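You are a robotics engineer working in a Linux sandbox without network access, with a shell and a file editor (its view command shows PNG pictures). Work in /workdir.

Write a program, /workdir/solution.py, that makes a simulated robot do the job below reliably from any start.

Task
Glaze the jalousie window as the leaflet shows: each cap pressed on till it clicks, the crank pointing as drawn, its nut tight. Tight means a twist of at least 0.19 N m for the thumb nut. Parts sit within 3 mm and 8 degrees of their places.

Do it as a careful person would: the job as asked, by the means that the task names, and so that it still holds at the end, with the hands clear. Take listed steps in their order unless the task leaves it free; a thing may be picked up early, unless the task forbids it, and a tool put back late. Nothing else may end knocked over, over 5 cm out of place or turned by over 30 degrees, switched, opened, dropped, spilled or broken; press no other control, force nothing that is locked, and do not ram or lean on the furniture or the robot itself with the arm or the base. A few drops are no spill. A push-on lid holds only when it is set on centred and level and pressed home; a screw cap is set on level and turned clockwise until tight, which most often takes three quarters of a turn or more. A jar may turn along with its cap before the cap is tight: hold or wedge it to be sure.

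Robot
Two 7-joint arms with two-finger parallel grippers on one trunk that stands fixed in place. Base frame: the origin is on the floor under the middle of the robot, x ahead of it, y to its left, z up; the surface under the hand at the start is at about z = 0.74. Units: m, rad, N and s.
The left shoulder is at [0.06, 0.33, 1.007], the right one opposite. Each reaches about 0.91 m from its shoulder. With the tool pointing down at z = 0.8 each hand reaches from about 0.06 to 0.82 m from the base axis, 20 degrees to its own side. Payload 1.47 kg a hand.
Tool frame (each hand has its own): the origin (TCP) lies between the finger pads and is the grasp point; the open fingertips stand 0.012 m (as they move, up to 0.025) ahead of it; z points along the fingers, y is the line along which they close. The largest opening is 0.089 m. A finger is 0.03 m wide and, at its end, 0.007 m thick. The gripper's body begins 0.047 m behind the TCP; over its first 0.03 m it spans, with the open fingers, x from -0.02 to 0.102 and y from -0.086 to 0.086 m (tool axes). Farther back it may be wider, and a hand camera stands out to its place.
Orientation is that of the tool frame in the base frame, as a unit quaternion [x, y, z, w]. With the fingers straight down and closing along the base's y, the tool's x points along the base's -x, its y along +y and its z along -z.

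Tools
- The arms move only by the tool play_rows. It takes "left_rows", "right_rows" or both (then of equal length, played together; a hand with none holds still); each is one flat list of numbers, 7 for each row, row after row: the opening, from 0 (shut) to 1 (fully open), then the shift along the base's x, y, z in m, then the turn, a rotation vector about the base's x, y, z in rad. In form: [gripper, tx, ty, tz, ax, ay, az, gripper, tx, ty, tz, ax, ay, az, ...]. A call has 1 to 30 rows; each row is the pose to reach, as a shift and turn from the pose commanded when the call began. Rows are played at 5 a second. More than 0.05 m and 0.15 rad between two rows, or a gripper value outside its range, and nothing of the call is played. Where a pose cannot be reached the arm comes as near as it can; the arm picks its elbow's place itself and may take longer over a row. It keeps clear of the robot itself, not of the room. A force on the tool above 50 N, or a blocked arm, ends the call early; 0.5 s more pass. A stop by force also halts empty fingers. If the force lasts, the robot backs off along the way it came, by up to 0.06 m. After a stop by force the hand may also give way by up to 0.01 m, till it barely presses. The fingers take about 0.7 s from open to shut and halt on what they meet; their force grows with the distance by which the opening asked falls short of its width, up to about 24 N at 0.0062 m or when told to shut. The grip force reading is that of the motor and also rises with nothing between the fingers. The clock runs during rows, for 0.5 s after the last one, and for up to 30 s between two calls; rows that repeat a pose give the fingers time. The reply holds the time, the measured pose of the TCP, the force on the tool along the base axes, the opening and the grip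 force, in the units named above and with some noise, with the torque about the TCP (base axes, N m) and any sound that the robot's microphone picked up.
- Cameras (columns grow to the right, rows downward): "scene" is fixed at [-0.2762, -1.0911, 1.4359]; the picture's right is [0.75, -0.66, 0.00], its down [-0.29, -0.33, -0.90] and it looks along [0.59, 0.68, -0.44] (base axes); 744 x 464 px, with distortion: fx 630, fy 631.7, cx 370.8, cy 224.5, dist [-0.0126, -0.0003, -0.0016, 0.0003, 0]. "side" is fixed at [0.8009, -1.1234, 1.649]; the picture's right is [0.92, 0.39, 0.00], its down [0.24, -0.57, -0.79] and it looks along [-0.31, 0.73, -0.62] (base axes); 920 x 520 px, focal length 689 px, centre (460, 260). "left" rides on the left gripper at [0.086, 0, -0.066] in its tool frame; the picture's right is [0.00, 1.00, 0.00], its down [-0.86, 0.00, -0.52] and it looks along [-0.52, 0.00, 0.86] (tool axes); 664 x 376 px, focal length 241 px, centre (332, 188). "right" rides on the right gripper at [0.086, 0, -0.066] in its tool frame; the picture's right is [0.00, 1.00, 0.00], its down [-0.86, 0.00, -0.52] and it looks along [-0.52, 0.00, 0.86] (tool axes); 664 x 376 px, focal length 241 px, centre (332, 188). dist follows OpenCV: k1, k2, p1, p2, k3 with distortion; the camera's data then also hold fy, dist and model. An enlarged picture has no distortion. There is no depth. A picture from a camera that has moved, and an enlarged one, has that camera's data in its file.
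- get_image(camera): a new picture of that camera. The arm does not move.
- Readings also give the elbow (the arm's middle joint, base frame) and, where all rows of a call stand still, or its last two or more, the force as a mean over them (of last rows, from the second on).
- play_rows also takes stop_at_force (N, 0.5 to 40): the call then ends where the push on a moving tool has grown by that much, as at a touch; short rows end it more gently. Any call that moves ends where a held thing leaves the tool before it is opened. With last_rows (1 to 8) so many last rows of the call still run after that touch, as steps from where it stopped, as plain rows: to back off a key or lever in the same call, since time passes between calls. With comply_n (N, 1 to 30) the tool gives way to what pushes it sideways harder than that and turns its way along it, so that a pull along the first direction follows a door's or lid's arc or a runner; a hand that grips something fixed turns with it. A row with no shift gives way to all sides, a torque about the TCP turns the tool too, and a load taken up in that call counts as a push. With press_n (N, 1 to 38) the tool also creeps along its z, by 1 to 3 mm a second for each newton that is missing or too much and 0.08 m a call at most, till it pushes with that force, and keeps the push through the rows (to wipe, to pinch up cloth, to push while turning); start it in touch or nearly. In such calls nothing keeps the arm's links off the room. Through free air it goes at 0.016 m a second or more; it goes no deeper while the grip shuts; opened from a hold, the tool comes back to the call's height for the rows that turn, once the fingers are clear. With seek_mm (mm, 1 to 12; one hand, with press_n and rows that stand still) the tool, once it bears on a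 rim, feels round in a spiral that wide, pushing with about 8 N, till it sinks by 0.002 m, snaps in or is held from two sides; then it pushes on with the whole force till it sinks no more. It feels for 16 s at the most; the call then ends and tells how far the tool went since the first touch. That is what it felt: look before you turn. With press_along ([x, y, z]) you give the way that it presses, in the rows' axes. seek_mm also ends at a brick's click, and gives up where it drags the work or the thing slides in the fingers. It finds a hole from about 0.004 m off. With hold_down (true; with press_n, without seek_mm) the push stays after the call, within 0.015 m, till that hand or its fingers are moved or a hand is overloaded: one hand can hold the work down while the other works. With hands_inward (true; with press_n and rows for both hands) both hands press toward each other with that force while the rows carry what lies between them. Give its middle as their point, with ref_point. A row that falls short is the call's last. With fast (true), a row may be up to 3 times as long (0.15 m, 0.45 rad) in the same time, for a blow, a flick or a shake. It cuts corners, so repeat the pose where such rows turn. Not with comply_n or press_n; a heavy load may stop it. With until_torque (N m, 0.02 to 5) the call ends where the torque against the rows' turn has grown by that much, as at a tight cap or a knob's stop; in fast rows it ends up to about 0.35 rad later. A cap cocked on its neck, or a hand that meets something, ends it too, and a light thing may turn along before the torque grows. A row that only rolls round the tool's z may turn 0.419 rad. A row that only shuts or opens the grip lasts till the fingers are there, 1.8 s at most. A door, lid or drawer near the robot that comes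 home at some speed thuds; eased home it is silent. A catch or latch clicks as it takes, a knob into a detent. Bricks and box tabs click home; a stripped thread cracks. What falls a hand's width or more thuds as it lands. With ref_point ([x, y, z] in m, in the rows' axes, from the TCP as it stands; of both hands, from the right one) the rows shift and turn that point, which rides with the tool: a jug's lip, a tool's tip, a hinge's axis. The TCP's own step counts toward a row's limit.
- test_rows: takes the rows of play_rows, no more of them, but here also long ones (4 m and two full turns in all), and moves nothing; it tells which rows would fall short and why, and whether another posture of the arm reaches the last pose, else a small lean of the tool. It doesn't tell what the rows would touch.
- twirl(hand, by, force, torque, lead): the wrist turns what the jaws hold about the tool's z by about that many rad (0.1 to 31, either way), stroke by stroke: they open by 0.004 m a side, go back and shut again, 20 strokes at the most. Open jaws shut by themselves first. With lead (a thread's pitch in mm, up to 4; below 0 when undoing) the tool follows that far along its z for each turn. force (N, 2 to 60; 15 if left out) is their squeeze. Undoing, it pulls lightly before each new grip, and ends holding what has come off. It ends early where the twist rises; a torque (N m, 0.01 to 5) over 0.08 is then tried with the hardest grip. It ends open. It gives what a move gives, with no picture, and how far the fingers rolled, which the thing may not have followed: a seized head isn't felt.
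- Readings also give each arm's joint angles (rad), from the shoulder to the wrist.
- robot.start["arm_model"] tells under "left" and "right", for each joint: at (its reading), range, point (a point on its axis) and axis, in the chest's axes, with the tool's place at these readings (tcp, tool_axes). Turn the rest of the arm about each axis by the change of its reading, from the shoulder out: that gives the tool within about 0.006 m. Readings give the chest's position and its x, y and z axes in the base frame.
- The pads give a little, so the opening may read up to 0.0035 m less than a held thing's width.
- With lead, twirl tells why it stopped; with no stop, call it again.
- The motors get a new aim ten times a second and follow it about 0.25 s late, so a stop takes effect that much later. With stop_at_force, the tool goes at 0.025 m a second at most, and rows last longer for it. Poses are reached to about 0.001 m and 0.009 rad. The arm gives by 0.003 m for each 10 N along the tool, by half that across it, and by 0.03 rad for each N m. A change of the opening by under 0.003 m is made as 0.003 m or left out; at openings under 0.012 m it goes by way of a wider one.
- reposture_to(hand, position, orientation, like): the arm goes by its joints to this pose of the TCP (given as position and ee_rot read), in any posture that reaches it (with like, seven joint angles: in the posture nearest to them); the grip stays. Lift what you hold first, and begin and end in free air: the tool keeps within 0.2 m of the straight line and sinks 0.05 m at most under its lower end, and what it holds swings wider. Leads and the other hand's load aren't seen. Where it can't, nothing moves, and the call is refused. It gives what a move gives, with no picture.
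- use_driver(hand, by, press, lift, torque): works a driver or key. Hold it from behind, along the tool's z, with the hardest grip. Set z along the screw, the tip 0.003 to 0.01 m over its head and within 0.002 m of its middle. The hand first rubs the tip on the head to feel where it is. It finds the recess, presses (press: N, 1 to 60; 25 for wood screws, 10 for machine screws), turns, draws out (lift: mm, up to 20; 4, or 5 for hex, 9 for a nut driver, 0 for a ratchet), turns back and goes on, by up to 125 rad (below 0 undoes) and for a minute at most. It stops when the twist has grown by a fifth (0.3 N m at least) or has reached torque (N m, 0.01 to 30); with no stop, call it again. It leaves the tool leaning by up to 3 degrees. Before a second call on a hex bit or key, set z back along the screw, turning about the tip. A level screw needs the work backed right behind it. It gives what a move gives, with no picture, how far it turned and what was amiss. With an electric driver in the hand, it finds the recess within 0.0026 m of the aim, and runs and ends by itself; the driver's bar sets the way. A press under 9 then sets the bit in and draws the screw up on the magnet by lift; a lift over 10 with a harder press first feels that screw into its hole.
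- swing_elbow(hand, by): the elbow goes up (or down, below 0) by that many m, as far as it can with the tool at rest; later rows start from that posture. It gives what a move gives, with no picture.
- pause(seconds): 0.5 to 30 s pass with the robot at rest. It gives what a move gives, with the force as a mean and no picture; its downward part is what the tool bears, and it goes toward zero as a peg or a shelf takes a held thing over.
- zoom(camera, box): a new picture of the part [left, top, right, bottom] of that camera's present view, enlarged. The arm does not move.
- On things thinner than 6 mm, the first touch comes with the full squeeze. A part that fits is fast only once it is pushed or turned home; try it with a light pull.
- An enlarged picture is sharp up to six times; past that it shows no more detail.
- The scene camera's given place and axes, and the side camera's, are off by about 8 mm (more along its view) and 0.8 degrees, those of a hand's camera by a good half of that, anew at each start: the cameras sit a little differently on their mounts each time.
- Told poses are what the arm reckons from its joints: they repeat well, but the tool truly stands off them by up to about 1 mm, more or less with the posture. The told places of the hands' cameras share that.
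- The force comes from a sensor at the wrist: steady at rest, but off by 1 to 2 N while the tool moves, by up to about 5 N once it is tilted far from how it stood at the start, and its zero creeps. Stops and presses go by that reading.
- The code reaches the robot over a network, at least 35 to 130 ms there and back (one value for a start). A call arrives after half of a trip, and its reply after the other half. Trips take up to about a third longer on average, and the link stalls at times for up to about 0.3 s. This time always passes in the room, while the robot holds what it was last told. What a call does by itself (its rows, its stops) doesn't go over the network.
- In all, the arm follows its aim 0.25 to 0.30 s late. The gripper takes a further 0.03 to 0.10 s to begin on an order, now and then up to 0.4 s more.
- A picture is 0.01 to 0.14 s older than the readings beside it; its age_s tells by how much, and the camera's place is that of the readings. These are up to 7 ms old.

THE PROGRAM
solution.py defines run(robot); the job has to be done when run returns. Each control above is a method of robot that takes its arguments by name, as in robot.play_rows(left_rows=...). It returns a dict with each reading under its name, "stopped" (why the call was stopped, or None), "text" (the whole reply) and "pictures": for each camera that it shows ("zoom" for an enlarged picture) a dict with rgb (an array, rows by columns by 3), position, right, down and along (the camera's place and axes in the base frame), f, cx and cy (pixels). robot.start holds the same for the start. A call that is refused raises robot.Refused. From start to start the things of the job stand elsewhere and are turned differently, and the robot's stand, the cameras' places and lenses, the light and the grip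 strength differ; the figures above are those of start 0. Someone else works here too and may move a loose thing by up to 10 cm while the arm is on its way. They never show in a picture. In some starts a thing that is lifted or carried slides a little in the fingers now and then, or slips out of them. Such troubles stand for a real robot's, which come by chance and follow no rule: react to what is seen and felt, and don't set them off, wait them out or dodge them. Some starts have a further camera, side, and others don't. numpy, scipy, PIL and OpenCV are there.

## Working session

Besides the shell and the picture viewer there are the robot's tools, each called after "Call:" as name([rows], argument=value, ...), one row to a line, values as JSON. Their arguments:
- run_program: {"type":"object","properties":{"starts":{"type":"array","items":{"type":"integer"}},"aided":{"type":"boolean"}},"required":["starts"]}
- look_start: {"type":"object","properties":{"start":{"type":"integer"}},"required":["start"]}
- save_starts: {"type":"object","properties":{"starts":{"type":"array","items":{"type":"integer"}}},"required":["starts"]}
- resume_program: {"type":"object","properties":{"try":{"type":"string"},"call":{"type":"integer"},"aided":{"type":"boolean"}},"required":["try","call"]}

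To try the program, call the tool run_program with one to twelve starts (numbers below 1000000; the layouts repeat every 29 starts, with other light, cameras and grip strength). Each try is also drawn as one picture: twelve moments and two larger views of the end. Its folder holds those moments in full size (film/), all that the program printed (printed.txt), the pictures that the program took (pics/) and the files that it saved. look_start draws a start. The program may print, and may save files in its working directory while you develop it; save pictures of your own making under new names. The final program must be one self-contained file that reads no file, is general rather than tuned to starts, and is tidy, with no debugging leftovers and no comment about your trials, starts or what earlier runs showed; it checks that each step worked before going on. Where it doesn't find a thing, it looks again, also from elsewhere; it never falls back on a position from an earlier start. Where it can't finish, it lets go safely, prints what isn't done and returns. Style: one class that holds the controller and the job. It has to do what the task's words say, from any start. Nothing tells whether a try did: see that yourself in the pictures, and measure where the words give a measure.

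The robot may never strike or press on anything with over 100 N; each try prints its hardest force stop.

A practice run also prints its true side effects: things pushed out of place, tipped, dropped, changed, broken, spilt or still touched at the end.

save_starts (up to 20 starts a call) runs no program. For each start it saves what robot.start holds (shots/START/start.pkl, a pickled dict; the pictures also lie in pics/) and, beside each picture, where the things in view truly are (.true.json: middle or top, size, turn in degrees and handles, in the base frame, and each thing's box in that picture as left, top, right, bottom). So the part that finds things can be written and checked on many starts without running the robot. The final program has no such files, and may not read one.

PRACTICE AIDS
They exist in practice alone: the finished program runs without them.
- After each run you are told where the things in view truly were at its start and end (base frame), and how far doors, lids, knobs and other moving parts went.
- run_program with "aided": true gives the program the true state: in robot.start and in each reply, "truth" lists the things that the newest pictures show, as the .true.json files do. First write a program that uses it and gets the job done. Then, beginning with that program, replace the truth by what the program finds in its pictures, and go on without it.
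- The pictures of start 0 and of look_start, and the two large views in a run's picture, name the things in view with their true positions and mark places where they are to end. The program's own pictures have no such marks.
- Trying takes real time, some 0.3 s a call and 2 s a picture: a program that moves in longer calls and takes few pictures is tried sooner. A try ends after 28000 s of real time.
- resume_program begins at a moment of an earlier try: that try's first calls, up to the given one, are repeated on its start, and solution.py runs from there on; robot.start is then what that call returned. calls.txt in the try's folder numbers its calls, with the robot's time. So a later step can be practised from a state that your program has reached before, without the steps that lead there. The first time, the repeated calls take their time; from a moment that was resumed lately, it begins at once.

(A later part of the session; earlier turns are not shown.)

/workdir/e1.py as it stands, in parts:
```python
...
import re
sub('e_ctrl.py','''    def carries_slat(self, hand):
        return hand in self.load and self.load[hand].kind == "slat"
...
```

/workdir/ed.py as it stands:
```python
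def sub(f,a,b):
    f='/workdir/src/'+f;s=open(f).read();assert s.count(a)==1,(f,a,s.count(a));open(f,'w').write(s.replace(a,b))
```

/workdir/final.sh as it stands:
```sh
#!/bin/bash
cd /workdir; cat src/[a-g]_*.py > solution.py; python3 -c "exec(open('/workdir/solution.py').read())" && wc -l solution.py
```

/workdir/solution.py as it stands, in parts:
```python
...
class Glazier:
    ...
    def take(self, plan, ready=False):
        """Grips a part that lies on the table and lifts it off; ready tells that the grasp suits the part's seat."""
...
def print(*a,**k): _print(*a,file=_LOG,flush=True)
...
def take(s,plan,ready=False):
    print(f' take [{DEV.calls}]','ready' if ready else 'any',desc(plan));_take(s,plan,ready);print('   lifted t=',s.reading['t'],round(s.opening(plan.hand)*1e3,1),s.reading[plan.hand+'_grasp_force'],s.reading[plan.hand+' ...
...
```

```bash
cd /workdir && cp -r src old/src_068 && ./final.sh && awk 'length>130' solution.py; python3 - <<'E'
import ast,collections,re
s=open('/workdir/solution.py').read();t=ast.parse(s)
names=collections.Counter(re.findall(r'[A-Za-z_][A-Za-z_0-9]*',s))
defs=[n.name for n in ast.walk(t) if isinstance(n,(ast.FunctionDef,ast.ClassDef))]
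defs+=[x.id for n in t.body if isinstance(n,ast.Assign) for tg in n.targets for x in ast.walk(tg) if isinstance(x,ast.Name)]
defs+=[a.asname or a.name for n in t.body if isinstance(n,(ast.Import,ast.ImportFrom)) for a in n.names]
print('unused:',[d for d in defs if names[d]<2])
for f in ast.walk(t):
    if isinstance(f,ast.FunctionDef):
        st={x.id for x in ast.walk(f) if isinstance(x,ast.Name) and isinstance(x.ctx,ast.Store)}|{a.arg for a in f.args.args}
        ld={x.id for x in ast.walk(f) if isinstance(x,ast.Name) and isinstance(x.ctx,ast.Load)}
        u=st-ld-{'_','self'}
        if u: print(f.name,u)
print(re.findall(r'.*(?:open\(|pickle|truth|start \d|trial|debug|TODO).*',s))
E
cat src/c_fit.py src/d_find.py
```

```text
1884 solution.py
unused: ['run', '__init__']
['        trial = self.robot.test_rows(**self.rows(hand, self.rows_to(hand, self.route(hand, goal), 0.1, 0.4)[:30]))', '        if "every row is in reach" not in trial["text"] or abs(np.take(self.reading[hand + "_joint angles"], (0, 2))).max() > 2.4:']


# ---------------------------------------------------------------- pictures and edge fits

def camera_of(picture):
    return pose(picture["position"],
                Rotation.from_matrix(np.c_[picture["right"], picture["down"], picture["along"]]).as_matrix())


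def make_view(picture, mount, mount_error, opening):
    """A picture with its camera, which is told to sit at mount on the tool; mount_error is the calibrated correction."""
    tool = camera_of(picture) @ inverse(mount)
    rgb, told = np.asarray(picture["rgb"]), tool @ CAMERA_MOUNT
    return Record(rgb=rgb, smooth=cv2.GaussianBlur(np.sqrt(255.0 * rgb.astype(np.float32)), (0, 0), 0.8),
                  told=told, camera=told @ twist(mount_error), tool=tool, f=picture["f"],
                  centre=np.array([picture["cx"], picture["cy"]]) - 0.5, opening=opening,
                  screens=[] if opening is None else moved(tool, finger_solids(opening, 0.003)))


def project(view, points, camera=None):
    local = apply(inverse(view.camera if camera is None else camera), points)
    return local[..., :2] / np.maximum(local[..., 2:], 1e-3) * view.f + view.centre


def in_picture(view, pixels, margin=4):
    return ((pixels > margin) & (pixels < np.array(view.rgb.shape[1::-1]) - 1 - margin)).all(-1)


def visible(view, shape, place, screens=()):
    """The indices of the edge samples that show in the picture."""
    eye = apply(inverse(place), view.camera[:3, 3])
    sight = unit(eye - shape.points)
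    left, right = (sight * shape.left).sum(1), (sight * shape.right).sum(1)
    seen = (left * right < 0) | (shape.crease & (np.minimum(left, right) > 0))
    index = np.flatnonzero(seen & in_picture(view, project(view, apply(place, shape.points))))
    index = index[~blocked(shape.points[index], eye, shape.solids)]
    return index[~blocked(apply(place, shape.points[index]), view.camera[:3, 3], [*view.screens, *screens])]


def edge_probe(view, shape, place, reach, screens=()):
    """Scans across each visible edge, reach metres to both sides, and keeps the contrast along the scan."""
    index = visible(view, shape, place, screens)
    if len(index) < 3:
        return None
    points = apply(place, shape.points[index])
    pixels = project(view, points)
    along = unit(project(view, points + 1e-4 * shape.tangents[index] @ place[:3, :3].T) - pixels)
    across = np.c_[-along[:, 1], along[:, 0]]
    scale = view.f / apply(inverse(view.camera), points)[:, 2]
    half = int(2 * np.clip(reach * np.median(scale), 2.5, 60)) + 2
    steps = np.arange(-half, half + 1) / 2
    colours = 0
    for side in (-2, -1, 0, 1, 2):
        at = (pixels[:, None] + across[:, None] * steps[:, None] + side * along[:, None]).astype(np.float32)
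        colours = colours + cv2.remap(view.smooth, at[..., 0], at[..., 1], cv2.INTER_LINEAR,
                                      borderMode=cv2.BORDER_REPLICATE) / 5
    contrast = np.linalg.norm(colours[:, 2:] - colours[:, :-2], axis=2)
    before, here, after = contrast[:, :-2], contrast[:, 1:-1], contrast[:, 2:]
    floor = max(1.5, 2.5 * np.percentile(contrast, 25))
    strength = np.where((here >= before) & (here > after), np.clip(here - floor, 0, None), 0)
    offsets = steps[2:-2] + 0.25 * np.clip((after - before) / np.maximum(2 * here - before - after, 1e-6), -1, 1)
    best = np.argsort(-strength, axis=1)[:, :6]
    strength = np.take_along_axis(strength, best, 1)
    return Record(view=view, points=shape.points[index], pixels=pixels, across=across, scale=scale,
                  offsets=np.take_along_axis(offsets, best, 1), strength=strength / (strength + 4))


def edge_shift(probe, place, camera=None):
    """How many pixels each sample lies across its edge from where it was probed."""
    return ((project(probe.view, apply(place, probe.points), camera) - probe.pixels) * probe.across).sum(1)


def solve(shifts_at, probes, values, sigmas, reach, tries=None):
    """Robust Gauss-Newton fit of values, which sigmas tie to zero, to the probed edges; starts at the best of tries."""
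    offsets, strength, scale = (np.concatenate([getattr(p, name) for p in probes]) for name in ("offsets", "strength", "scale"))
    values, sigmas = np.array(values, float), np.maximum(sigmas, 1e-6)
    base = np.concatenate(shifts_at(values))
    slopes = np.array([np.concatenate(shifts_at(values + 1e-5 * e)) - base for e in np.eye(len(values))]).T / 1e-5

    def match(step, tolerance):
        spread = np.maximum(tolerance * scale, 0.6)
        miss = (base + slopes @ step)[:, None] - offsets
        merit = strength / (1 + (miss / spread[:, None]) ** 2) ** 2
        return miss[np.arange(len(miss)), merit.argmax(1)], spread, merit.max(1)

    step = np.zeros(len(values))
    if tries is not None:
        reach /= 2
        step = max(tries, key=lambda t: match(t, reach / 3)[2].sum())
    for tolerance in np.repeat([reach / 3, reach / 5], 4):
        miss, spread, merit = match(step, tolerance)
        weight = 0.2 * merit / spread ** 2
        normal = slopes.T @ (slopes * weight[:, None]) + np.diag(sigmas ** -2)
        step = step - np.linalg.solve(normal, slopes.T @ (weight * miss) + (values + step) / sigmas ** 2)
    return values + step, merit.mean()


def grid(sigmas, count):
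    """Tries that span the given ranges in count steps each."""
    return np.array(list(product(*[np.linspace(-s, s, count) if s else [0.0] for s in sigmas])))


def fit(views, shape, place, sigmas, reaches, screens=(), tries=None, pivot=None):
    """Shifts and turns place about pivot till the shape's edges lie on those in the pictures.

    Returns the place, its merit (0 to 1) and the number of edge samples in sight.
    """
    pivot = place if pivot is None else pivot
    rest, values = inverse(pivot) @ place, np.zeros(6)
    for reach in reaches:
        probes = [p for p in (edge_probe(v, shape, pivot @ twist(values) @ rest, reach, screens) for v in views) if p]
        if not probes:
            return Record(place=place, merit=0.0, seen=0)
        values, merit = solve(lambda x: [edge_shift(p, pivot @ twist(x) @ rest) for p in probes],
                              probes, values, sigmas, reach, tries)
        tries = None
    return Record(place=pivot @ twist(values) @ rest, merit=merit, seen=sum(len(p.points) for p in probes))


def calibrate(mount_error, finger_views, frame_views=(), frame=np.eye(4)):
    """Refines the error of a camera's mount and the frame's place, from pictures of its own fingers and of the frame."""
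    views, values = [*finger_views, *frame_views], np.r_[mount_error, np.zeros(6 + 6 * len(frame_views))]
    sigmas = [0.005, 0.005, 0.008, 0.01, 0.01, 0.01, 0.005, 0.005, 0.0008, 0, 0, 0.02,
              *[0.0005, 0.0005, 0.0005, 0.001, 0.001, 0.001] * len(frame_views)]
    reaches, tries = (0.003, 0.002, 0.0012, 0.001), None
    if not frame_views:
        reaches, tries = (0.007, 0.003, 0.002, 0.001), grid([0.005, 0.004, 0.008] + [0] * 9, 9)

    def arranged(x):
        """For each picture, the place of what it shows and that of the camera."""
        return ([(v.tool, v.told @ twist(x[:6])) for v in finger_views]
                + [(frame @ twist(x[6:12]), v.told @ twist(x[:6]) @ twist(slack))
                   for v, slack in zip(frame_views, x[12:].reshape(-1, 6))])

    for view in finger_views:
        view.screens = moved(view.tool, link_solids(view.opening))
    shapes = [(finger_model(v.opening), 1) for v in finger_views] + [(FRAME, 2.5)] * len(frame_views)
    for reach in reaches:
        probes = []
        for view, (shape, factor), (place, view.camera) in zip(views, shapes, arranged(values)):
            probes.append(edge_probe(view, shape, place, factor * reach))
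        values, merit = solve(lambda x: [edge_shift(p, *a) for p, a in zip(probes, arranged(x)) if p],
                              [p for p in probes if p], values, sigmas, reach, tries)
        tries = None
    return Record(mount_error=values[:6], frame=frame @ twist(values[6:12]), merit=merit)


# ---------------------------------------------------------------- finding things

CELL = 0.002
CHART = np.mgrid[0.1:1.15:CELL, -0.9:0.9:CELL].transpose(1, 2, 0)


def chart(view, image, z):
    """The image as seen from straight above, for things at the level z; zero outside the picture."""
    pixels = project(view, np.dstack([CHART, np.full(CHART.shape[:2], z)])).astype(np.float32)
    return cv2.remap(image.astype(np.float32), pixels[..., 0], pixels[..., 1], cv2.INTER_LINEAR)


def outline(view, solids, grow=0):
    """The pixels that the solids cover."""
    mask = np.zeros(view.rgb.shape[:2], np.uint8)
    for s in solids:
        corners = np.clip(project(view, corners_of([s])), -2e4, 2e4)
        cv2.fillConvexPoly(mask, cv2.convexHull(np.round(corners).astype(np.int32)), 1)
    return cv2.dilate(mask, np.ones((2 * grow + 1, 2 * grow + 1), np.uint8)) > 0


def yellowness(view):
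    """1 on the table, in light or shade; 0 on grey, black and white things; about 2 on brass."""
    blue = cv2.GaussianBlur(np.log((view.rgb[..., 2] + 3.0) / (view.rgb[..., 0] + 3.0)), (0, 0), 0.7)
    bare = (blue < -0.5) & (view.rgb[..., 0] > 90)
    return blue / (np.median(blue[bare]) if bare.any() else -1.0)


def greyness(view, glare=False):
    """From 0 to 1; with glare, what is bright enough to be washed-out brass does not count as grey."""
    return np.clip((0.85 - yellowness(view)) / 0.4, 0, 1) * (view.rgb[..., 0] < 222 if glare else 1)


def contrast_template(inside, around):
    return inside / inside.sum() - around / around.sum()


def search(plan, template, radius, yaws, z, allowed=True):
    """The flat pose and the score of the template's best match on a chart."""
    x, y = np.mgrid[-int(radius / CELL):int(radius / CELL) + 1, -int(radius / CELL):int(radius / CELL) + 1] * CELL
    best = Record(merit=-np.inf)
    for yaw in yaws:
        kernel = template(x * np.cos(yaw) + y * np.sin(yaw), y * np.cos(yaw) - x * np.sin(yaw))
        scores = cv2.filter2D(plan, -1, kernel.astype(np.float32), borderType=cv2.BORDER_CONSTANT) * allowed
        if scores.max() > best.merit:
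            best = Record(place=flat(*CHART[np.unravel_index(scores.argmax(), scores.shape)], z, yaw), merit=scores.max())
    return best


def zone(origin, xs, ys):
    """The chart's cells within these ranges of origin's axes."""
    x, y = ((CHART - origin[:2, 3]) @ origin[:2, :2]).transpose(2, 0, 1)
    return (x > xs[0]) & (x < xs[1]) & (y > ys[0]) & (y < ys[1])


def find_frame(views, table):
    """The frame's place, roughly: a grey ring on the table."""
    def ring(x, y):
        off = np.maximum(abs(x) - 0.124, abs(y) - 0.211)
        return contrast_template(abs(off) < 0.008, abs(abs(off) - 0.022) < 0.008)

    plan = sum(chart(v, greyness(v) * (v.rgb.max(2) > 50), table + 0.0443) for v in views) / len(views)
    return search(plan, ring, 0.3, np.arange(-20, 21, 2) * DEG, table)


def find_leaflet(view, frame):
    """The middle of the leaflet's foot: the near edge of a white board behind the frame."""
    def foot(x, y):
        board = (x > 0) & (x < 0.016)
        return (contrast_template(board & (abs(y) < 0.21), (x < 0) & (x > -0.016) & (abs(y) < 0.21))
                + contrast_template(board & (abs(abs(y) - 0.19) < 0.02), board & (abs(abs(y) - 0.23) < 0.02))) / 2

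    white = greyness(view) * (view.rgb.max(2) > 90) * ~outline(view, moved(frame, FRAME_BULK), 2)
    return search(chart(view, white, frame[2, 3]), foot, 0.26, yaw_of(frame) + np.arange(-20, 21, 1.5) * DEG, frame[2, 3],
                  zone(frame, (0.15, 0.45), (-0.25, 0.25)))


def find_holder(view, frame, offsets, expected):
    """The holder's place, be it the expected one or not, from the slats that stand at these offsets in it."""
    def tops(x, y):
        off = np.min([abs(y - offset) for offset in offsets], 0)
        edges = (off < 0.0045) & (abs(x) < 0.11)
        return contrast_template(edges, (abs(x) < 0.14) & (off < 0.012) & ~edges)

    bulk = moved(frame, FRAME_BULK)
    slope = np.linalg.norm(np.concatenate([cv2.Sobel(view.smooth, -1, *axis) for axis in ((1, 0), (0, 1))], 2), axis=2) / 8
    plan = chart(view, slope / (slope + 8) * ~outline(view, [*bulk, *view.screens], 2), frame[2, 3] + SLAT_REST + SLAT_HEIGHT)
    allowed = zone(frame, (-0.2, 0.3), (0.2, 0.65)) & table_top(view, frame[2, 3])
    guesses = [expected]
    for _ in range(3):
        rough = search(plan, tops, 0.17, np.arange(-70, 70, 2.5) * DEG, frame[2, 3], allowed).place
        guesses += [rough @ shift(x, y) for x, y in product((-0.012, 0, 0.012), (-0.04, 0, 0.04))]
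        allowed &= ~zone(rough, (-0.25, 0.25), (-0.05, 0.05))
    row = model([s for y in offsets for s in moved(shift(0, y, SLAT_REST), SHAPES["slat"].solids)], 0.0004, most=20)
    fits = [fit([view], row, guess, [0.01, 0.005, 0.0005, 0, 0, 0.03], (0.008, 0.004, 0.002),
                [*bulk, *moved(guess, [HOLDER])], grid([0.006, 0.004, 0, 0, 0, 0.025], 5)) for guess in guesses]
    for found in fits:
        found.colours = [slat_colour(view, found.place @ shift(0, y, SLAT_REST)) for y in offsets]
    return max(fits, key=lambda found: found.merit - found.colours.count(None))


def slat_colour(view, place):
    """Green or frosted, by the slat's top face; None if the table shows there."""
    pixels = project(view, apply(place, [(x, 0, SLAT_HEIGHT) for x in np.linspace(-0.1, 0.1, 21)]))
    u, v = np.round(pixels[in_picture(view, pixels)]).astype(int).T
    if len(u) < 5 or np.percentile(greyness(view)[v, u], 10) < 0.5:
        return None
    red, green, _ = np.median(view.rgb[v, u], 0)
    return "green" if green > 1.1 * red else "frosted"


def table_top(view, table):
    """The chart's cells that lie on the table as far as this picture shows it."""
    bare = chart(view, (greyness(view) == 0) & (view.rgb[..., 0] > 110), table) > 0.5
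    _, labels, stats, _ = cv2.connectedComponentsWithStats(cv2.erode(bare.astype(np.uint8), np.ones((9, 9))))
    top = np.zeros(bare.shape, np.uint8)
    wide = np.isin(labels, 1 + np.flatnonzero(stats[1:, cv2.CC_STAT_AREA] > 2500))
    if wide.any():
        cv2.fillConvexPoly(top, cv2.convexHull(cv2.findNonZero(wide.astype(np.uint8))), 1)
    return top > 0


def spot_parts(view, table, hidden):
    """Rough places of small parts on the table, outside the hidden pixels: a list of (kind, flat poses to try)."""
    def disc(plan, radius):
        n = int(radius / CELL)
        kernel = (np.hypot(*np.mgrid[-n:n + 1, -n:n + 1]) <= radius / CELL).astype(np.float32)
        return cv2.filter2D(plan, -1, kernel / kernel.sum())

    clear = chart(view, ~hidden, table + 0.013) * table_top(view, table + 0.013)
    grey = chart(view, greyness(view), table + 0.013) * clear
    light = chart(view, np.log(view.rgb[..., 0] + 10.0), table + 0.013)
    spots = []
    count, labels = cv2.connectedComponents((disc(grey, 0.0045) > 0.6).astype(np.uint8))
    for label in range(1, count):
        cells = CHART[labels == label]
        middle = cells.mean(0)
        axis = np.linalg.eigh((cells - middle).T @ (cells - middle))[1][:, 1]
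        if 0.05 < np.ptp(cells @ axis) < 0.14:
            hubs = [flat(*middle + way * (((cells - middle) @ way).min() + 0.011), table, np.arctan2(way[1], way[0]))
                    for way in (axis, -axis)]
            spots.append(("crank", [hub @ shift(*off) for hub in hubs
                                    for off in ((0, 0), (0, -0.01), (0, 0.01), (-0.013, 0), (0.013, 0))]))
    ring = (abs(np.hypot(*np.mgrid[-4:5, -4:5]) - 3.6) < 0.6).astype(np.uint8)
    holes = (cv2.erode(light, ring) - disc(light, 0.002)) * (disc(clear, 0.005) > 0.95)
    holes *= disc(chart(view, greyness(view, glare=True), table + 0.013) * clear, 0.012) < 0.3
    brass = disc(chart(view, yellowness(view) > 1.4, table + 0.013) * clear, 0.009)
    for kind, scores, most in (("nut", holes / 0.15, 2), ("nut", brass / 0.35, 2), ("cap", disc(grey, 0.0125) / 0.45, 14)):
        for _ in range(most):
            cell = np.unravel_index(scores.argmax(), scores.shape)
            if scores[cell] < 1:
                break
            spots.append((kind, [flat(*CHART[cell], table, 0)]))
            scores = scores * (np.linalg.norm(CHART - CHART[cell], axis=2) > 0.02)
    return spots


def fit_lying(view, kind, place, screens):
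    """Fits a part that lies on the table, from a rough place."""
    spin = 0.15 if kind == "crank" else 0.3
    return fit([view], SHAPES[kind], place, [0.01, 0.01, 0.0004, 0, 0, spin], (0.008, 0.003, 0.002, 0.0012), screens,
               grid([0.0064, 0.0064, 0, 0, 0, 0.6 * spin], 7), pose(apply(place, 0.007 * UP)))


def share_in_sight(view, kind, found):
    return found.seen / max(1, len(visible(Record(**{**vars(view), "screens": []}), SHAPES[kind], found.place)))


def underside_shows(view, kind, place, screens):
    """1 if the cap's mouth or the nut's boss shows where place has it, -1 if it should but does not, else 0."""
    probe = kind in UNDERSIDES and edge_probe(view, UNDERSIDES[kind], place, 0.001, screens)
    if not probe or unit(place[:3, 3] - view.camera[:3, 3]) @ place[:3, 2] < 0.2:
        return 0
    return 1 if np.percentile(probe.strength[:, 0], 25) > 0.45 else -1


def support(view, kind, place, screens):
    """Like a fit's merit, but lenient toward bevels, so that it falls only by the edges that are missing."""
    probe = edge_probe(view, SHAPES[kind], place, 0.003, screens)
    if probe is None:
        return 0.0
    return (probe.strength / (1 + (probe.offsets / np.maximum(0.0008 * probe.scale[:, None], 0.6)) ** 2) ** 2).max(1).mean()


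def fit_lies(view, kind, spots, screens):
    """Fits of the part at these flat poses in all its lies, the likeliest first."""
    fits = [Record(lie=index, **vars(fit_lying(view, kind, spot @ flat(0, 0, 0, yaw) @ rest.place, screens)))
            for (index, rest), spot in product(enumerate(LIES[kind]), spots) for yaw in rest.yaws]
    if kind == "crank":
        grey = greyness(view) * ~outline(view, [*screens, *view.screens])
        return sorted(fits, key=lambda f: -support(view, kind, f.place, screens)
                      * grey[outline(view, moved(f.place, SHAPES[kind].solids))].sum() ** 2)
    enough = max(1, *(found.seen for found in fits)) / 2
    return sorted(fits, key=lambda f: 0.06 * (lean_of(f.place) > 1)
                  - support(view, kind, f.place, screens) * min(1, f.seen / enough))


def recognise(view, kind, spots, screens):
    """The part that lies at one of these flat poses, any way up; None if the picture shows no such part there."""
    fits = fit_lies(view, kind, spots, screens)
    if kind != "crank":
        fits = fit_lies(view, kind, [flat(*apply(fits[0].place, 0.007 * UP)[:2], spots[0][2, 3], 0)], screens)
    best, reverse = fits[0], next(found for found in fits if found.place[:3, 2] @ fits[0].place[:3, 2] < -0.5)
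    if kind == "cap" or lean_of(best.place) < 1:
        best = max(best, reverse, key=lambda found: underside_shows(view, kind, found.place, screens))
    pixels = outline(view, moved(best.place, SHAPES[kind].solids)) & ~outline(view, [*screens, *view.screens])
    if best.merit < (0.27 if kind == "cap" else 0.21) or share_in_sight(view, kind, best) < 0.6 or not pixels.any():
        return None
    if greyness(view, glare=True)[pixels].mean() < 0.3 if kind == "nut" else greyness(view)[pixels].mean() > 0.3:
        return Record(kind=kind, place=best.place, lie=best.lie)
```

```bash
cd /workdir && python3 - <<'E'
from ed import sub
sub('e_ctrl.py','trial = self.robot.test_rows','answer = self.robot.test_rows')
sub('e_ctrl.py','''        if "every row is in reach" not in trial["text"] or abs(np.take(self.reading[hand + "_joint angles"], (0, 2))).max() > 2.4:''',
'''        wound = abs(np.take(self.reading[hand + "_joint angles"], (0, 2))).max() > 2.4
        if wound or "every row is in reach" not in answer["text"]:''')
E
./final.sh && awk 'length>130' solution.py; export OMP_NUM_THREADS=1 OPENBLAS_NUM_THREADS=1; timeout 300 python3 smoke.py 2 | tail -2; cp solution.py old/final_v2.py; md5sum solution.py
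```

```text
1885 solution.py
The window is glazed.
2 calls 230
8e34f4d718c3e0c51728f6e8a458eb9a  solution.py
```

Call:
run_program(starts=[27,28,1015,1016,1017,1018,1019,1020,1021,1022,1023,1024])

```text
start 27: the program ran to its end; ended at 995 s after 649 calls; force stops 0; side effects: none; picture: runs/069_start27/film.png
truly, at the start (base frame, m): green slat middle [0.54, 0.343, 0.798], turned -75.0 degrees; green slat middle [0.561, 0.266, 0.798], turned -75.0 degrees; frosted slat middle [0.529, 0.382, 0.798], turned -75.0 degrees; frosted slat middle [0.551, 0.305, 0.798], turned -75.0 degrees; window crank middle [0.41, -0.393, 0.757], turned 126.0 degrees; clip cap middle [0.705, -0.248, 0.748], turned -179.0 degrees; clip cap middle [0.609, -0.353, 0.748], turned -66.0 degrees; clip cap middle [0.49, -0.608, 0.748], turned 60.0 degrees; clip cap middle [0.653, -0.506, 0.748], turned 153.0 degrees; clip cap middle [0.538, -0.126, 0.748], turned 5.0 degrees; clip cap middle [0.597, 0.002, 0.748], turned -71.0 degrees; clip cap middle [0.617, -0.092, 0.748], turned 8.0 degrees; clip cap middle [0.512, -0.466, 0.748], turned 171.0 degrees; thumb nut middle [0.489, -0.086, 0.747], turned 58.0 degrees; slat holder middle [0.545, 0.324, 0.76], turned -75.0 degrees
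truly, at the end (base frame, m): green slat middle [0.516, 0.022, 0.804], turned -90.0 degrees; green slat middle [0.516, 0.11, 0.804], turned -90.0 degrees; frosted slat middle [0.516, -0.156, 0.804], turned -90.0 degrees; frosted slat middle [0.516, -0.067, 0.804], turned -90.0 degrees; window crank middle [0.435, -0.25, 0.813], turned -30.0 degrees; clip cap middle [0.409, -0.068, 0.863], turned 91.0 degrees; clip cap middle [0.621, 0.021, 0.863], turned -90.0 degrees; clip cap middle [0.409, 0.021, 0.863], turned -90.0 degrees; clip cap middle [0.621, 0.11, 0.863], turned 90.0 degrees; clip cap middle [0.621, -0.157, 0.863], turned -90.0 degrees; clip cap middle [0.409, 0.11, 0.863], turned -90.0 degrees; clip cap middle [0.409, -0.157, 0.863], turned -91.0 degrees; clip cap middle [0.621, -0.068, 0.863], turned -90.0 degrees; thumb nut middle [0.41, -0.235, 0.815], turned -49.0 degrees; slat holder middle [0.545, 0.325, 0.76], turned -75.0 degrees
slat 1: the left hand does not reach where it should
The window is glazed.

start 28: the program ran to its end; ended at 879 s after 586 calls; force stops 0; side effects: none; picture: runs/069_start28/film.png
truly, at the start (base frame, m): green slat middle [0.501, 0.372, 0.798], turned -72.0 degrees; green slat middle [0.526, 0.296, 0.798], turned -72.0 degrees; frosted slat middle [0.489, 0.41, 0.798], turned -72.0 degrees; frosted slat middle [0.514, 0.334, 0.798], turned -72.0 degrees; window crank middle [0.461, -0.296, 0.757], turned 171.0 degrees; clip cap middle [0.301, -0.25, 0.748], turned 160.0 degrees; clip cap middle [0.62, -0.144, 0.748], turned -83.0 degrees; clip cap middle [0.564, -0.162, 0.748], turned -89.0 degrees; clip cap middle [0.37, -0.325, 0.748], turned -9.0 degrees; clip cap middle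 [0.501, -0.078, 0.748], turned -88.0 degrees; clip cap middle [0.65, -0.241, 0.748], turned -129.0 degrees; clip cap middle [0.541, -0.117, 0.748], turned 10.0 degrees; clip cap middle [0.362, -0.447, 0.748], turned 166.0 degrees; thumb nut middle [0.449, 0.005, 0.747], turned -56.0 degrees; slat holder middle [0.507, 0.353, 0.76], turned -72.0 degrees
truly, at the end (base frame, m): green slat middle [0.466, 0.072, 0.804], turned -90.0 degrees; green slat middle [0.466, 0.161, 0.804], turned -90.0 degrees; frosted slat middle [0.466, -0.107, 0.804], turned -90.0 degrees; frosted slat middle [0.465, -0.017, 0.804], turned -90.0 degrees; window crank middle [0.385, -0.2, 0.813], turned -31.0 degrees; clip cap middle [0.571, -0.018, 0.863], turned 90.0 degrees; clip cap middle [0.359, -0.018, 0.863], turned -90.0 degrees; clip cap middle [0.359, -0.107, 0.863], turned -90.0 degrees; clip cap middle [0.359, 0.16, 0.863], turned -91.0 degrees; clip cap middle [0.571, -0.107, 0.863], turned -90.0 degrees; clip cap middle [0.571, 0.071, 0.863], turned -90.0 degrees; clip cap middle [0.359, 0.071, 0.863], turned -90.0 degrees; clip cap middle [0.571, 0.16, 0.863], turned -90.0 degrees; thumb nut middle [0.36, -0.185, 0.815], turned -76.0 degrees; slat holder middle [0.507, 0.355, 0.76], turned -71.0 degrees
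clearing the frame: the fingers did not shut on the cap
The window is glazed.

start 1015: the program ran to its end; ended at 820 s after 575 calls; force stops 0; side effects: none; picture: runs/069_start1015/film.png
truly, at the start (base frame, m): green slat middle [0.49, 0.353, 0.798], turned -105.0 degrees; green slat middle [0.47, 0.276, 0.798], turned -105.0 degrees; frosted slat middle [0.501, 0.392, 0.798], turned -105.0 degrees; frosted slat middle [0.48, 0.315, 0.798], turned -105.0 degrees; window crank middle [0.346, -0.29, 0.757], turned -8.0 degrees; clip cap middle [0.43, -0.058, 0.748], turned -169.0 degrees; clip cap middle [0.469, 0.018, 0.748], turned 69.0 degrees; clip cap middle [0.664, -0.385, 0.748], turned 147.0 degrees; clip cap middle [0.573, -0.29, 0.748], turned 19.0 degrees; clip cap middle [0.378, -0.396, 0.748], turned -85.0 degrees; clip cap middle [0.525, -0.263, 0.748], turned -26.0 degrees; clip cap middle [0.518, -0.022, 0.748], turned -7.0 degrees; clip cap middle [0.642, -0.029, 0.748], turned -114.0 degrees; thumb nut middle [0.545, -0.528, 0.747], turned -17.0 degrees; slat holder middle [0.485, 0.334, 0.76], turned -105.0 degrees; leaflet middle [0.783, 0.003, 0.873], turned -94.0 degrees
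truly, at the end (base frame, m): green slat middle [0.465, 0.07, 0.804], turned -90.0 degrees; green slat middle [0.465, 0.159, 0.804], turned -90.0 degrees; frosted slat middle [0.465, -0.108, 0.804], turned -90.0 degrees; frosted slat middle [0.465, -0.019, 0.804], turned -90.0 degrees; window crank middle [0.385, -0.2, 0.813], turned -31.0 degrees; clip cap middle [0.359, -0.018, 0.863], turned 90.0 degrees; clip cap middle [0.359, 0.071, 0.863], turned -90.0 degrees; clip cap middle [0.571, 0.071, 0.863], turned -90.0 degrees; clip cap middle [0.571, -0.018, 0.863], turned 90.0 degrees; clip cap middle [0.359, 0.16, 0.863], turned -90.0 degrees; clip cap middle [0.359, -0.107, 0.863], turned -90.0 degrees; clip cap middle [0.571, 0.16, 0.863], turned -90.0 degrees; clip cap middle [0.571, -0.107, 0.863], turned 91.0 degrees; thumb nut middle [0.36, -0.185, 0.815], turned -27.0 degrees; slat holder middle [0.485, 0.333, 0.76], turned -105.0 degrees
clearing the frame: a cap is no longer where it lay
far cap 1: the cap slipped from the fingers
The window is glazed.

start 1016: the program ran to its end; ended at 746 s after 524 calls; force stops 0; side effects: none; picture: runs/069_start1016/film.png
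truly, at the start (base frame, m): green slat middle [0.559, 0.49, 0.798], turned -113.0 degrees; green slat middle [0.527, 0.417, 0.798], turned -113.0 degrees; frosted slat middle [0.575, 0.527, 0.798], turned -113.0 degrees; frosted slat middle [0.543, 0.454, 0.798], turned -113.0 degrees; window crank middle [0.465, 0.207, 0.757], turned 173.0 degrees; clip cap middle [0.413, -0.024, 0.748], turned 153.0 degrees; clip cap middle [0.662, -0.294, 0.748], turned -124.0 degrees; clip cap middle [0.506, 0.081, 0.748], turned 70.0 degrees; clip cap middle [0.31, -0.155, 0.748], turned 55.0 degrees; clip cap middle [0.442, -0.219, 0.748], turned 173.0 degrees; clip cap middle [0.586, -0.181, 0.748], turned -4.0 degrees; clip cap middle [0.569, -0.002, 0.748], turned -89.0 degrees; clip cap middle [0.684, -0.249, 0.748], turned 158.0 degrees; thumb nut middle [0.302, -0.234, 0.747], turned -103.0 degrees
truly, at the end (base frame, m): green slat middle [0.416, 0.221, 0.804], turned -90.0 degrees; green slat middle [0.416, 0.31, 0.804], turned -90.0 degrees; frosted slat middle [0.415, 0.044, 0.804], turned -90.0 degrees; frosted slat middle [0.416, 0.132, 0.804], turned -90.0 degrees; window crank middle [0.335, -0.05, 0.813], turned -30.0 degrees; clip cap middle [0.309, 0.221, 0.863], turned 90.0 degrees; clip cap middle [0.521, 0.043, 0.863], turned 89.0 degrees; clip cap middle [0.309, 0.132, 0.863], turned 90.0 degrees; clip cap middle [0.309, 0.31, 0.863], turned 91.0 degrees; clip cap middle [0.521, 0.132, 0.863], turned 90.0 degrees; clip cap middle [0.521, 0.31, 0.863], turned 90.0 degrees; clip cap middle [0.309, 0.043, 0.863], turned -90.0 degrees; clip cap middle [0.521, 0.221, 0.863], turned 89.0 degrees; thumb nut middle [0.31, -0.035, 0.815], turned -122.0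 degrees; slat holder middle [0.551, 0.473, 0.76], turned -114.0 degrees
The window is glazed.

start 1017: the program ran to its end; ended at 706 s after 516 calls; force stops 0; side effects: none; picture: runs/069_start1017/film.png
truly, at the start (base frame, m): green slat middle [0.426, 0.566, 0.798], turned -77.0 degrees; green slat middle [0.444, 0.487, 0.798], turned -77.0 degrees; frosted slat middle [0.418, 0.605, 0.798], turned -77.0 degrees; frosted slat middle [0.435, 0.526, 0.798], turned -77.0 degrees; window crank middle [0.52, 0.115, 0.757], turned -124.0 degrees; clip cap middle [0.411, 0.031, 0.748], turned -140.0 degrees; clip cap middle [0.673, -0.326, 0.748], turned 95.0 degrees; clip cap middle [0.462, -0.128, 0.748], turned -104.0 degrees; clip cap middle [0.3, 0.0, 0.748], turned 101.0 degrees; clip cap middle [0.322, -0.272, 0.748], turned 56.0 degrees; clip cap middle [0.576, -0.328, 0.748], turned -94.0 degrees; clip cap middle [0.517, 0.034, 0.748], turned -66.0 degrees; clip cap middle [0.399, -0.107, 0.748], turned -116.0 degrees; thumb nut middle [0.622, -0.059, 0.747], turned 12.0 degrees; slat holder middle [0.431, 0.546, 0.76], turned -77.0 degrees
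truly, at the end (base frame, m): green slat middle [0.466, 0.27, 0.804], turned -90.0 degrees; green slat middle [0.465, 0.359, 0.804], turned -90.0 degrees; frosted slat middle [0.465, 0.092, 0.804], turned -90.0 degrees; frosted slat middle [0.465, 0.181, 0.804], turned -90.0 degrees; window crank middle [0.385, 0.0, 0.813], turned -30.0 degrees; clip cap middle [0.359, 0.093, 0.863], turned 90.0 degrees; clip cap middle [0.571, 0.182, 0.863], turned 90.0 degrees; clip cap middle [0.571, 0.271, 0.863], turned -90.0 degrees; clip cap middle [0.359, 0.271, 0.863], turned 91.0 degrees; clip cap middle [0.571, 0.36, 0.863], turned 89.0 degrees; clip cap middle [0.359, 0.36, 0.863], turned -90.0 degrees; clip cap middle [0.359, 0.182, 0.863], turned -90.0 degrees; clip cap middle [0.571, 0.093, 0.863], turned -90.0 degrees; thumb nut middle [0.36, 0.015, 0.815], turned 58.0 degrees; slat holder middle [0.431, 0.545, 0.76], turned -78.0 degrees
The window is glazed.

start 1018: the program ran to its end; ended at 936 s after 631 calls; force stops 0; side effects: none; picture: runs/069_start1018/film.png
truly, at the start (base frame, m): green slat middle [0.529, 0.464, 0.798], turned -97.0 degrees; green slat middle [0.519, 0.384, 0.798], turned -97.0 degrees; frosted slat middle [0.534, 0.503, 0.798], turned -97.0 degrees; frosted slat middle [0.524, 0.424, 0.798], turned -97.0 degrees; window crank middle [0.632, 0.106, 0.757], turned 38.0 degrees; clip cap middle [0.737, -0.049, 0.748], turned -58.0 degrees; clip cap middle [0.54, -0.167, 0.748], turned 18.0 degrees; clip cap middle [0.771, -0.097, 0.748], turned 126.0 degrees; clip cap middle [0.649, -0.209, 0.748], turned -11.0 degrees; clip cap middle [0.54, 0.029, 0.748], turned 117.0 degrees; clip cap middle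 [0.489, -0.012, 0.748], turned -52.0 degrees; clip cap middle [0.643, -0.051, 0.748], turned 18.0 degrees; clip cap middle [0.488, -0.208, 0.748], turned -143.0 degrees; thumb nut middle [0.579, -0.283, 0.747], turned 138.0 degrees; slat holder middle [0.526, 0.444, 0.76], turned -97.0 degrees
truly, at the end (base frame, m): green slat middle [0.566, 0.171, 0.804], turned -90.0 degrees; green slat middle [0.566, 0.259, 0.804], turned -90.0 degrees; frosted slat middle [0.565, -0.008, 0.804], turned -90.0 degrees; frosted slat middle [0.565, 0.081, 0.804], turned -90.0 degrees; window crank middle [0.485, -0.1, 0.813], turned -30.0 degrees; clip cap middle [0.459, 0.082, 0.863], turned -90.0 degrees; clip cap middle [0.459, 0.26, 0.863], turned -90.0 degrees; clip cap middle [0.671, -0.007, 0.863], turned 90.0 degrees; clip cap middle [0.459, 0.171, 0.863], turned 89.0 degrees; clip cap middle [0.671, 0.171, 0.863], turned 89.0 degrees; clip cap middle [0.459, -0.007, 0.863], turned 90.0 degrees; clip cap middle [0.671, 0.082, 0.863], turned -90.0 degrees; clip cap middle [0.671, 0.26, 0.863], turned -90.0 degrees; thumb nut middle [0.46, -0.085, 0.815], turned 123.0 degrees; slat holder middle [0.526, 0.442, 0.76], turned -97.0 degrees
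clearing the frame: a cap is no longer where it lay
The window is glazed.

start 1019: the program ran to its end; ended at 737 s after 517 calls; force stops 0; side effects: none; picture: runs/069_start1019/film.png
truly, at the start (base frame, m): green slat middle [0.66, 0.47, 0.798], turned -93.0 degrees; green slat middle [0.656, 0.39, 0.798], turned -93.0 degrees; frosted slat middle [0.661, 0.51, 0.798], turned -93.0 degrees; frosted slat middle [0.658, 0.43, 0.798], turned -93.0 degrees; window crank middle [0.611, 0.045, 0.757], turned 28.0 degrees; clip cap middle [0.508, -0.305, 0.748], turned 171.0 degrees; clip cap middle [0.463, -0.381, 0.748], turned 136.0 degrees; clip cap middle [0.606, -0.18, 0.748], turned -83.0 degrees; clip cap middle [0.552, -0.081, 0.748], turned -101.0 degrees; clip cap middle [0.558, -0.239, 0.748], turned 145.0 degrees; clip cap middle [0.482, -0.172, 0.748], turned 81.0 degrees; clip cap middle [0.677, -0.358, 0.748], turned 73.0 degrees; clip cap middle [0.567, -0.468, 0.748], turned 87.0 degrees; thumb nut middle [0.666, -0.079, 0.747], turned 85.0 degrees; slat holder middle [0.659, 0.45, 0.76], turned -93.0 degrees
truly, at the end (base frame, m): green slat middle [0.565, 0.17, 0.804], turned -90.0 degrees; green slat middle [0.565, 0.259, 0.804], turned -90.0 degrees; frosted slat middle [0.566, -0.008, 0.804], turned -90.0 degrees; frosted slat middle [0.565, 0.081, 0.804], turned -90.0 degrees; window crank middle [0.485, -0.1, 0.813], turned -30.0 degrees; clip cap middle [0.671, -0.007, 0.863], turned 90.0 degrees; clip cap middle [0.671, 0.171, 0.863], turned -90.0 degrees; clip cap middle [0.459, 0.171, 0.863], turned -90.0 degrees; clip cap middle [0.459, -0.007, 0.863], turned 90.0 degrees; clip cap middle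 [0.671, 0.26, 0.863], turned 90.0 degrees; clip cap middle [0.459, 0.082, 0.863], turned 90.0 degrees; clip cap middle [0.671, 0.082, 0.863], turned 90.0 degrees; clip cap middle [0.459, 0.26, 0.863], turned 90.0 degrees; thumb nut middle [0.46, -0.085, 0.815], turned 67.0 degrees; slat holder middle [0.659, 0.45, 0.76], turned -92.0 degrees
The window is glazed.

start 1020: the program ran to its end; ended at 772 s after 545 calls; force stops 0; side effects: none; picture: runs/069_start1020/film.png
truly, at the start (base frame, m): green slat middle [0.554, 0.463, 0.798], turned -85.0 degrees; green slat middle [0.562, 0.383, 0.798], turned -85.0 degrees; frosted slat middle [0.551, 0.503, 0.798], turned -85.0 degrees; frosted slat middle [0.558, 0.423, 0.798], turned -85.0 degrees; window crank middle [0.718, -0.195, 0.757], turned -82.0 degrees; clip cap middle [0.495, 0.135, 0.748], turned -17.0 degrees; clip cap middle [0.478, -0.476, 0.748], turned -45.0 degrees; clip cap middle [0.726, -0.317, 0.748], turned 13.0 degrees; clip cap middle [0.493, -0.088, 0.748], turned 110.0 degrees; clip cap middle [0.451, -0.302, 0.748], turned 72.0 degrees; clip cap middle [0.598, -0.124, 0.748], turned 24.0 degrees; clip cap middle [0.46, -0.029, 0.748], turned 73.0 degrees; clip cap middle [0.771, -0.257, 0.748], turned -66.0 degrees; thumb nut middle [0.585, -0.247, 0.747], turned -56.0 degrees
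truly, at the end (base frame, m): green slat middle [0.516, 0.121, 0.804], turned -90.0 degrees; green slat middle [0.516, 0.211, 0.804], turned -90.0 degrees; frosted slat middle [0.515, -0.056, 0.804], turned -90.0 degrees; frosted slat middle [0.515, 0.033, 0.804], turned -90.0 degrees; window crank middle [0.435, -0.15, 0.813], turned -30.0 degrees; clip cap middle [0.409, 0.032, 0.863], turned 90.0 degrees; clip cap middle [0.621, 0.032, 0.863], turned -91.0 degrees; clip cap middle [0.621, -0.057, 0.863], turned 90.0 degrees; clip cap middle [0.621, 0.21, 0.863], turned 90.0 degrees; clip cap middle [0.409, 0.121, 0.863], turned -90.0 degrees; clip cap middle [0.409, -0.057, 0.863], turned -90.0 degrees; clip cap middle [0.409, 0.21, 0.863], turned 90.0 degrees; clip cap middle [0.621, 0.121, 0.863], turned -90.0 degrees; thumb nut middle [0.41, -0.135, 0.815], turned -47.0 degrees; slat holder middle [0.556, 0.444, 0.76], turned -85.0 degrees
The window is glazed.

start 1021: the program ran to its end; ended at 978 s after 621 calls; force stops 0; side effects: none; picture: runs/069_start1021/film.png
truly, at the start (base frame, m): green slat middle [0.659, 0.412, 0.798], turned -90.0 degrees; green slat middle [0.659, 0.332, 0.798], turned -90.0 degrees; frosted slat middle [0.659, 0.452, 0.798], turned -90.0 degrees; frosted slat middle [0.659, 0.372, 0.798], turned -90.0 degrees; window crank middle [0.452, -0.218, 0.757], turned 65.0 degrees; clip cap middle [0.656, -0.036, 0.748], turned -32.0 degrees; clip cap middle [0.786, -0.052, 0.748], turned -145.0 degrees; clip cap middle [0.676, -0.318, 0.748], turned 118.0 degrees; clip cap middle [0.549, -0.059, 0.748], turned -111.0 degrees; clip cap middle [0.417, -0.336, 0.748], turned 146.0 degrees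; clip cap middle [0.588, -0.207, 0.748], turned 168.0 degrees; clip cap middle [0.68, -0.193, 0.748], turned -92.0 degrees; clip cap middle [0.599, -0.113, 0.748], turned 36.0 degrees; thumb nut middle [0.74, -0.198, 0.747], turned 161.0 degrees; slat holder middle [0.659, 0.392, 0.76], turned -90.0 degrees
truly, at the end (base frame, m): green slat middle [0.565, 0.121, 0.804], turned -90.0 degrees; green slat middle [0.565, 0.209, 0.804], turned -90.0 degrees; frosted slat middle [0.566, -0.057, 0.804], turned -90.0 degrees; frosted slat middle [0.565, 0.032, 0.804], turned -90.0 degrees; window crank middle [0.485, -0.15, 0.813], turned -31.0 degrees; clip cap middle [0.671, -0.057, 0.863], turned 90.0 degrees; clip cap middle [0.459, 0.121, 0.863], turned 90.0 degrees; clip cap middle [0.671, 0.121, 0.863], turned 90.0 degrees; clip cap middle [0.459, 0.032, 0.863], turned 90.0 degrees; clip cap middle [0.671, 0.21, 0.863], turned 90.0 degrees; clip cap middle [0.459, 0.21, 0.863], turned 90.0 degrees; clip cap middle [0.459, -0.057, 0.863], turned -90.0 degrees; clip cap middle [0.671, 0.032, 0.863], turned -90.0 degrees; thumb nut middle [0.46, -0.135, 0.815], turned 151.0 degrees
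The window is glazed.

start 1022: the program ran to its end; ended at 719 s after 494 calls; force stops 0; side effects: none; picture: runs/069_start1022/film.png
truly, at the start (base frame, m): green slat middle [0.402, 0.341, 0.798], turned -91.0 degrees; green slat middle [0.4, 0.261, 0.798], turned -91.0 degrees; frosted slat middle [0.402, 0.381, 0.798], turned -91.0 degrees; frosted slat middle [0.401, 0.301, 0.798], turned -91.0 degrees; window crank middle [0.657, -0.53, 0.757], turned 31.0 degrees; clip cap middle [0.443, 0.079, 0.748], turned 159.0 degrees; clip cap middle [0.671, -0.107, 0.748], turned -128.0 degrees; clip cap middle [0.45, -0.374, 0.748], turned 130.0 degrees; clip cap middle [0.595, -0.369, 0.748], turned -164.0 degrees; clip cap middle [0.615, -0.226, 0.748], turned 170.0 degrees; clip cap middle [0.528, -0.519, 0.748], turned -109.0 degrees; clip cap middle [0.385, -0.253, 0.748], turned -15.0 degrees; clip cap middle [0.659, -0.3, 0.748], turned 102.0 degrees; thumb nut middle [0.463, -0.156, 0.747], turned 120.0 degrees; slat holder middle [0.401, 0.321, 0.76], turned -91.0 degrees
truly, at the end (base frame, m): green slat middle [0.465, 0.07, 0.804], turned -90.0 degrees; green slat middle [0.466, 0.159, 0.804], turned -90.0 degrees; frosted slat middle [0.465, -0.108, 0.804], turned -90.0 degrees; frosted slat middle [0.465, -0.019, 0.804], turned -90.0 degrees; window crank middle [0.385, -0.2, 0.813], turned -30.0 degrees; clip cap middle [0.359, 0.071, 0.863], turned 90.0 degrees; clip cap middle [0.359, 0.16, 0.863], turned -90.0 degrees; clip cap middle [0.571, 0.071, 0.863], turned -90.0 degrees; clip cap middle [0.571, -0.018, 0.863], turned -91.0 degrees; clip cap middle [0.359, -0.107, 0.863], turned 90.0 degrees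; clip cap middle [0.571, -0.107, 0.863], turned -90.0 degrees; clip cap middle [0.359, -0.018, 0.863], turned -90.0 degrees; clip cap middle [0.571, 0.16, 0.863], turned 90.0 degrees; thumb nut middle [0.36, -0.185, 0.815], turned 103.0 degrees; slat holder middle [0.401, 0.321, 0.76], turned -91.0 degrees
The window is glazed.

start 1023: the program ran to its end; ended at 877 s after 604 calls; force stops 0; side effects: none; picture: runs/069_start1023/film.png
truly, at the start (base frame, m): green slat middle [0.469, 0.346, 0.798], turned -69.0 degrees; green slat middle [0.497, 0.271, 0.798], turned -69.0 degrees; frosted slat middle [0.455, 0.383, 0.798], turned -69.0 degrees; frosted slat middle [0.483, 0.309, 0.798], turned -69.0 degrees; window crank middle [0.532, -0.17, 0.757], turned -162.0 degrees; clip cap middle [0.572, -0.531, 0.748], turned -11.0 degrees; clip cap middle [0.756, -0.411, 0.748], turned -75.0 degrees; clip cap middle [0.607, -0.261, 0.748], turned -138.0 degrees; clip cap middle [0.3, -0.217, 0.748], turned 133.0 degrees; clip cap middle [0.506, -0.058, 0.748], turned -98.0 degrees; clip cap middle [0.436, -0.014, 0.748], turned -105.0 degrees; clip cap middle [0.468, -0.114, 0.748], turned -84.0 degrees; clip cap middle [0.548, -0.252, 0.748], turned -76.0 degrees; thumb nut middle [0.411, -0.092, 0.747], turned -179.0 degrees; slat holder middle [0.476, 0.327, 0.76], turned -69.0 degrees
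truly, at the end (base frame, m): green slat middle [0.465, 0.07, 0.804], turned -90.0 degrees; green slat middle [0.465, 0.159, 0.804], turned -90.0 degrees; frosted slat middle [0.466, -0.108, 0.804], turned -90.0 degrees; frosted slat middle [0.465, -0.019, 0.804], turned -90.0 degrees; window crank middle [0.385, -0.2, 0.813], turned -31.0 degrees; clip cap middle [0.571, 0.16, 0.863], turned 90.0 degrees; clip cap middle [0.571, 0.071, 0.863], turned -90.0 degrees; clip cap middle [0.571, -0.018, 0.863], turned 90.0 degrees; clip cap middle [0.359, -0.107, 0.863], turned 90.0 degrees; clip cap middle [0.571, -0.107, 0.863], turned 90.0 degrees; clip cap middle [0.359, 0.071, 0.863], turned -90.0 degrees; clip cap middle [0.359, 0.16, 0.863], turned -90.0 degrees; clip cap middle [0.359, -0.018, 0.863], turned -90.0 degrees; thumb nut middle [0.36, -0.185, 0.815], turned 84.0 degrees; slat holder middle [0.477, 0.326, 0.76], turned -69.0 degrees
the crank: the crank slipped from the fingers
The window is glazed.

start 1024: the program ran to its end; ended at 753 s after 516 calls; force stops 0; side effects: none; picture: runs/069_start1024/film.png
truly, at the start (base frame, m): green slat middle [0.6, 0.304, 0.798], turned -98.0 degrees; green slat middle [0.589, 0.225, 0.798], turned -98.0 degrees; frosted slat middle [0.605, 0.344, 0.798], turned -98.0 degrees; frosted slat middle [0.595, 0.264, 0.798], turned -98.0 degrees; window crank middle [0.731, -0.314, 0.757], turned -75.0 degrees; clip cap middle [0.425, -0.36, 0.748], turned 148.0 degrees; clip cap middle [0.572, -0.318, 0.748], turned -27.0 degrees; clip cap middle [0.476, -0.371, 0.748], turned -167.0 degrees; clip cap middle [0.674, -0.371, 0.748], turned 140.0 degrees; clip cap middle [0.821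, -0.39, 0.748], turned -14.0 degrees; clip cap middle [0.669, -0.436, 0.748], turned -108.0 degrees; clip cap middle [0.397, -0.293, 0.748], turned 74.0 degrees; clip cap middle [0.589, -0.432, 0.748], turned 91.0 degrees; thumb nut middle [0.589, -0.239, 0.747], turned -17.0 degrees
truly, at the end (base frame, m): green slat middle [0.566, 0.021, 0.804], turned -90.0 degrees; green slat middle [0.565, 0.11, 0.804], turned -90.0 degrees; frosted slat middle [0.565, -0.156, 0.804], turned -90.0 degrees; frosted slat middle [0.565, -0.069, 0.804], turned -90.0 degrees; window crank middle [0.485, -0.25, 0.813], turned -31.0 degrees; clip cap middle [0.459, 0.021, 0.863], turned 89.0 degrees; clip cap middle [0.671, -0.068, 0.863], turned -90.0 degrees; clip cap middle [0.459, -0.068, 0.863], turned -90.0 degrees; clip cap middle [0.671, 0.11, 0.863], turned 89.0 degrees; clip cap middle [0.671, -0.157, 0.863], turned -91.0 degrees; clip cap middle [0.671, 0.021, 0.863], turned -91.0 degrees; clip cap middle [0.459, -0.157, 0.863], turned -90.0 degrees; clip cap middle [0.459, 0.11, 0.863], turned 90.0 degrees; thumb nut middle [0.46, -0.235, 0.815], turned -33.0 degrees
near cap 4: the left hand does not reach where it should
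near cap 4: the left hand does not reach where it should
The window is glazed.
```

```bash
cd /workdir && md5sum solution.py old/final_v2.py runs/069_start27/solution.py && ls runs/069_start27/film | head -20; ls runs/069_start27/pics | head -40; for d in runs/069_*; do echo "$d: $(tr '\n' '|' < $d/printed.txt)"; done
```

```text
8e34f4d718c3e0c51728f6e8a458eb9a  solution.py
8e34f4d718c3e0c51728f6e8a458eb9a  old/final_v2.py
8e34f4d718c3e0c51728f6e8a458eb9a  runs/069_start27/solution.py
00_0s.png
01_44s.png
02_87s.png
03_112s.png
04_162s.png
05_229s.png
06_323s.png
07_444s.png
08_614s.png
09_722s.png
10_852s.png
11_995s.png
000_left.json
000_left.png
000_right.json
000_right.png
000_scene.json
000_scene.png
000_side.json
000_side.png
004_left.json
004_left.png
008_zoom.json
008_zoom.png
011_zoom.json
011_zoom.png
012_zoom.json
012_zoom.png
013_left.json
013_left.png
018_right.json
018_right.png
022_zoom.json
022_zoom.png
025_zoom.json
025_zoom.png
026_zoom.json
026_zoom.png
027_right.json
027_right.png
031_left.json
031_left.png
037_right.json
037_right.png
040_left.json
040_left.png
046_right.json
046_right.png
047_zoom.json
047_zoom.png
048_zoom.json
048_zoom.png
runs/069_start1015: clearing the frame: a cap is no longer where it lay|far cap 1: the cap slipped from the fingers|The window is glazed.|
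runs/069_start1016: The window is glazed.|
runs/069_start1017: The window is glazed.|
runs/069_start1018: clearing the frame: a cap is no longer where it lay|The window is glazed.|
runs/069_start1019: The window is glazed.|
runs/069_start1020: The window is glazed.|
runs/069_start1021: The window is glazed.|
runs/069_start1022: The window is glazed.|
runs/069_start1023: the crank: the crank slipped from the fingers|The window is glazed.|
runs/069_start1024: near cap 4: the left hand does not reach where it should|near cap 4: the left hand does not reach where it should|The window is glazed.|
runs/069_start27: slat 1: the left hand does not reach where it should|The window is glazed.|
runs/069_start28: clearing the frame: the fingers did not shut on the cap|The window is glazed.|
```

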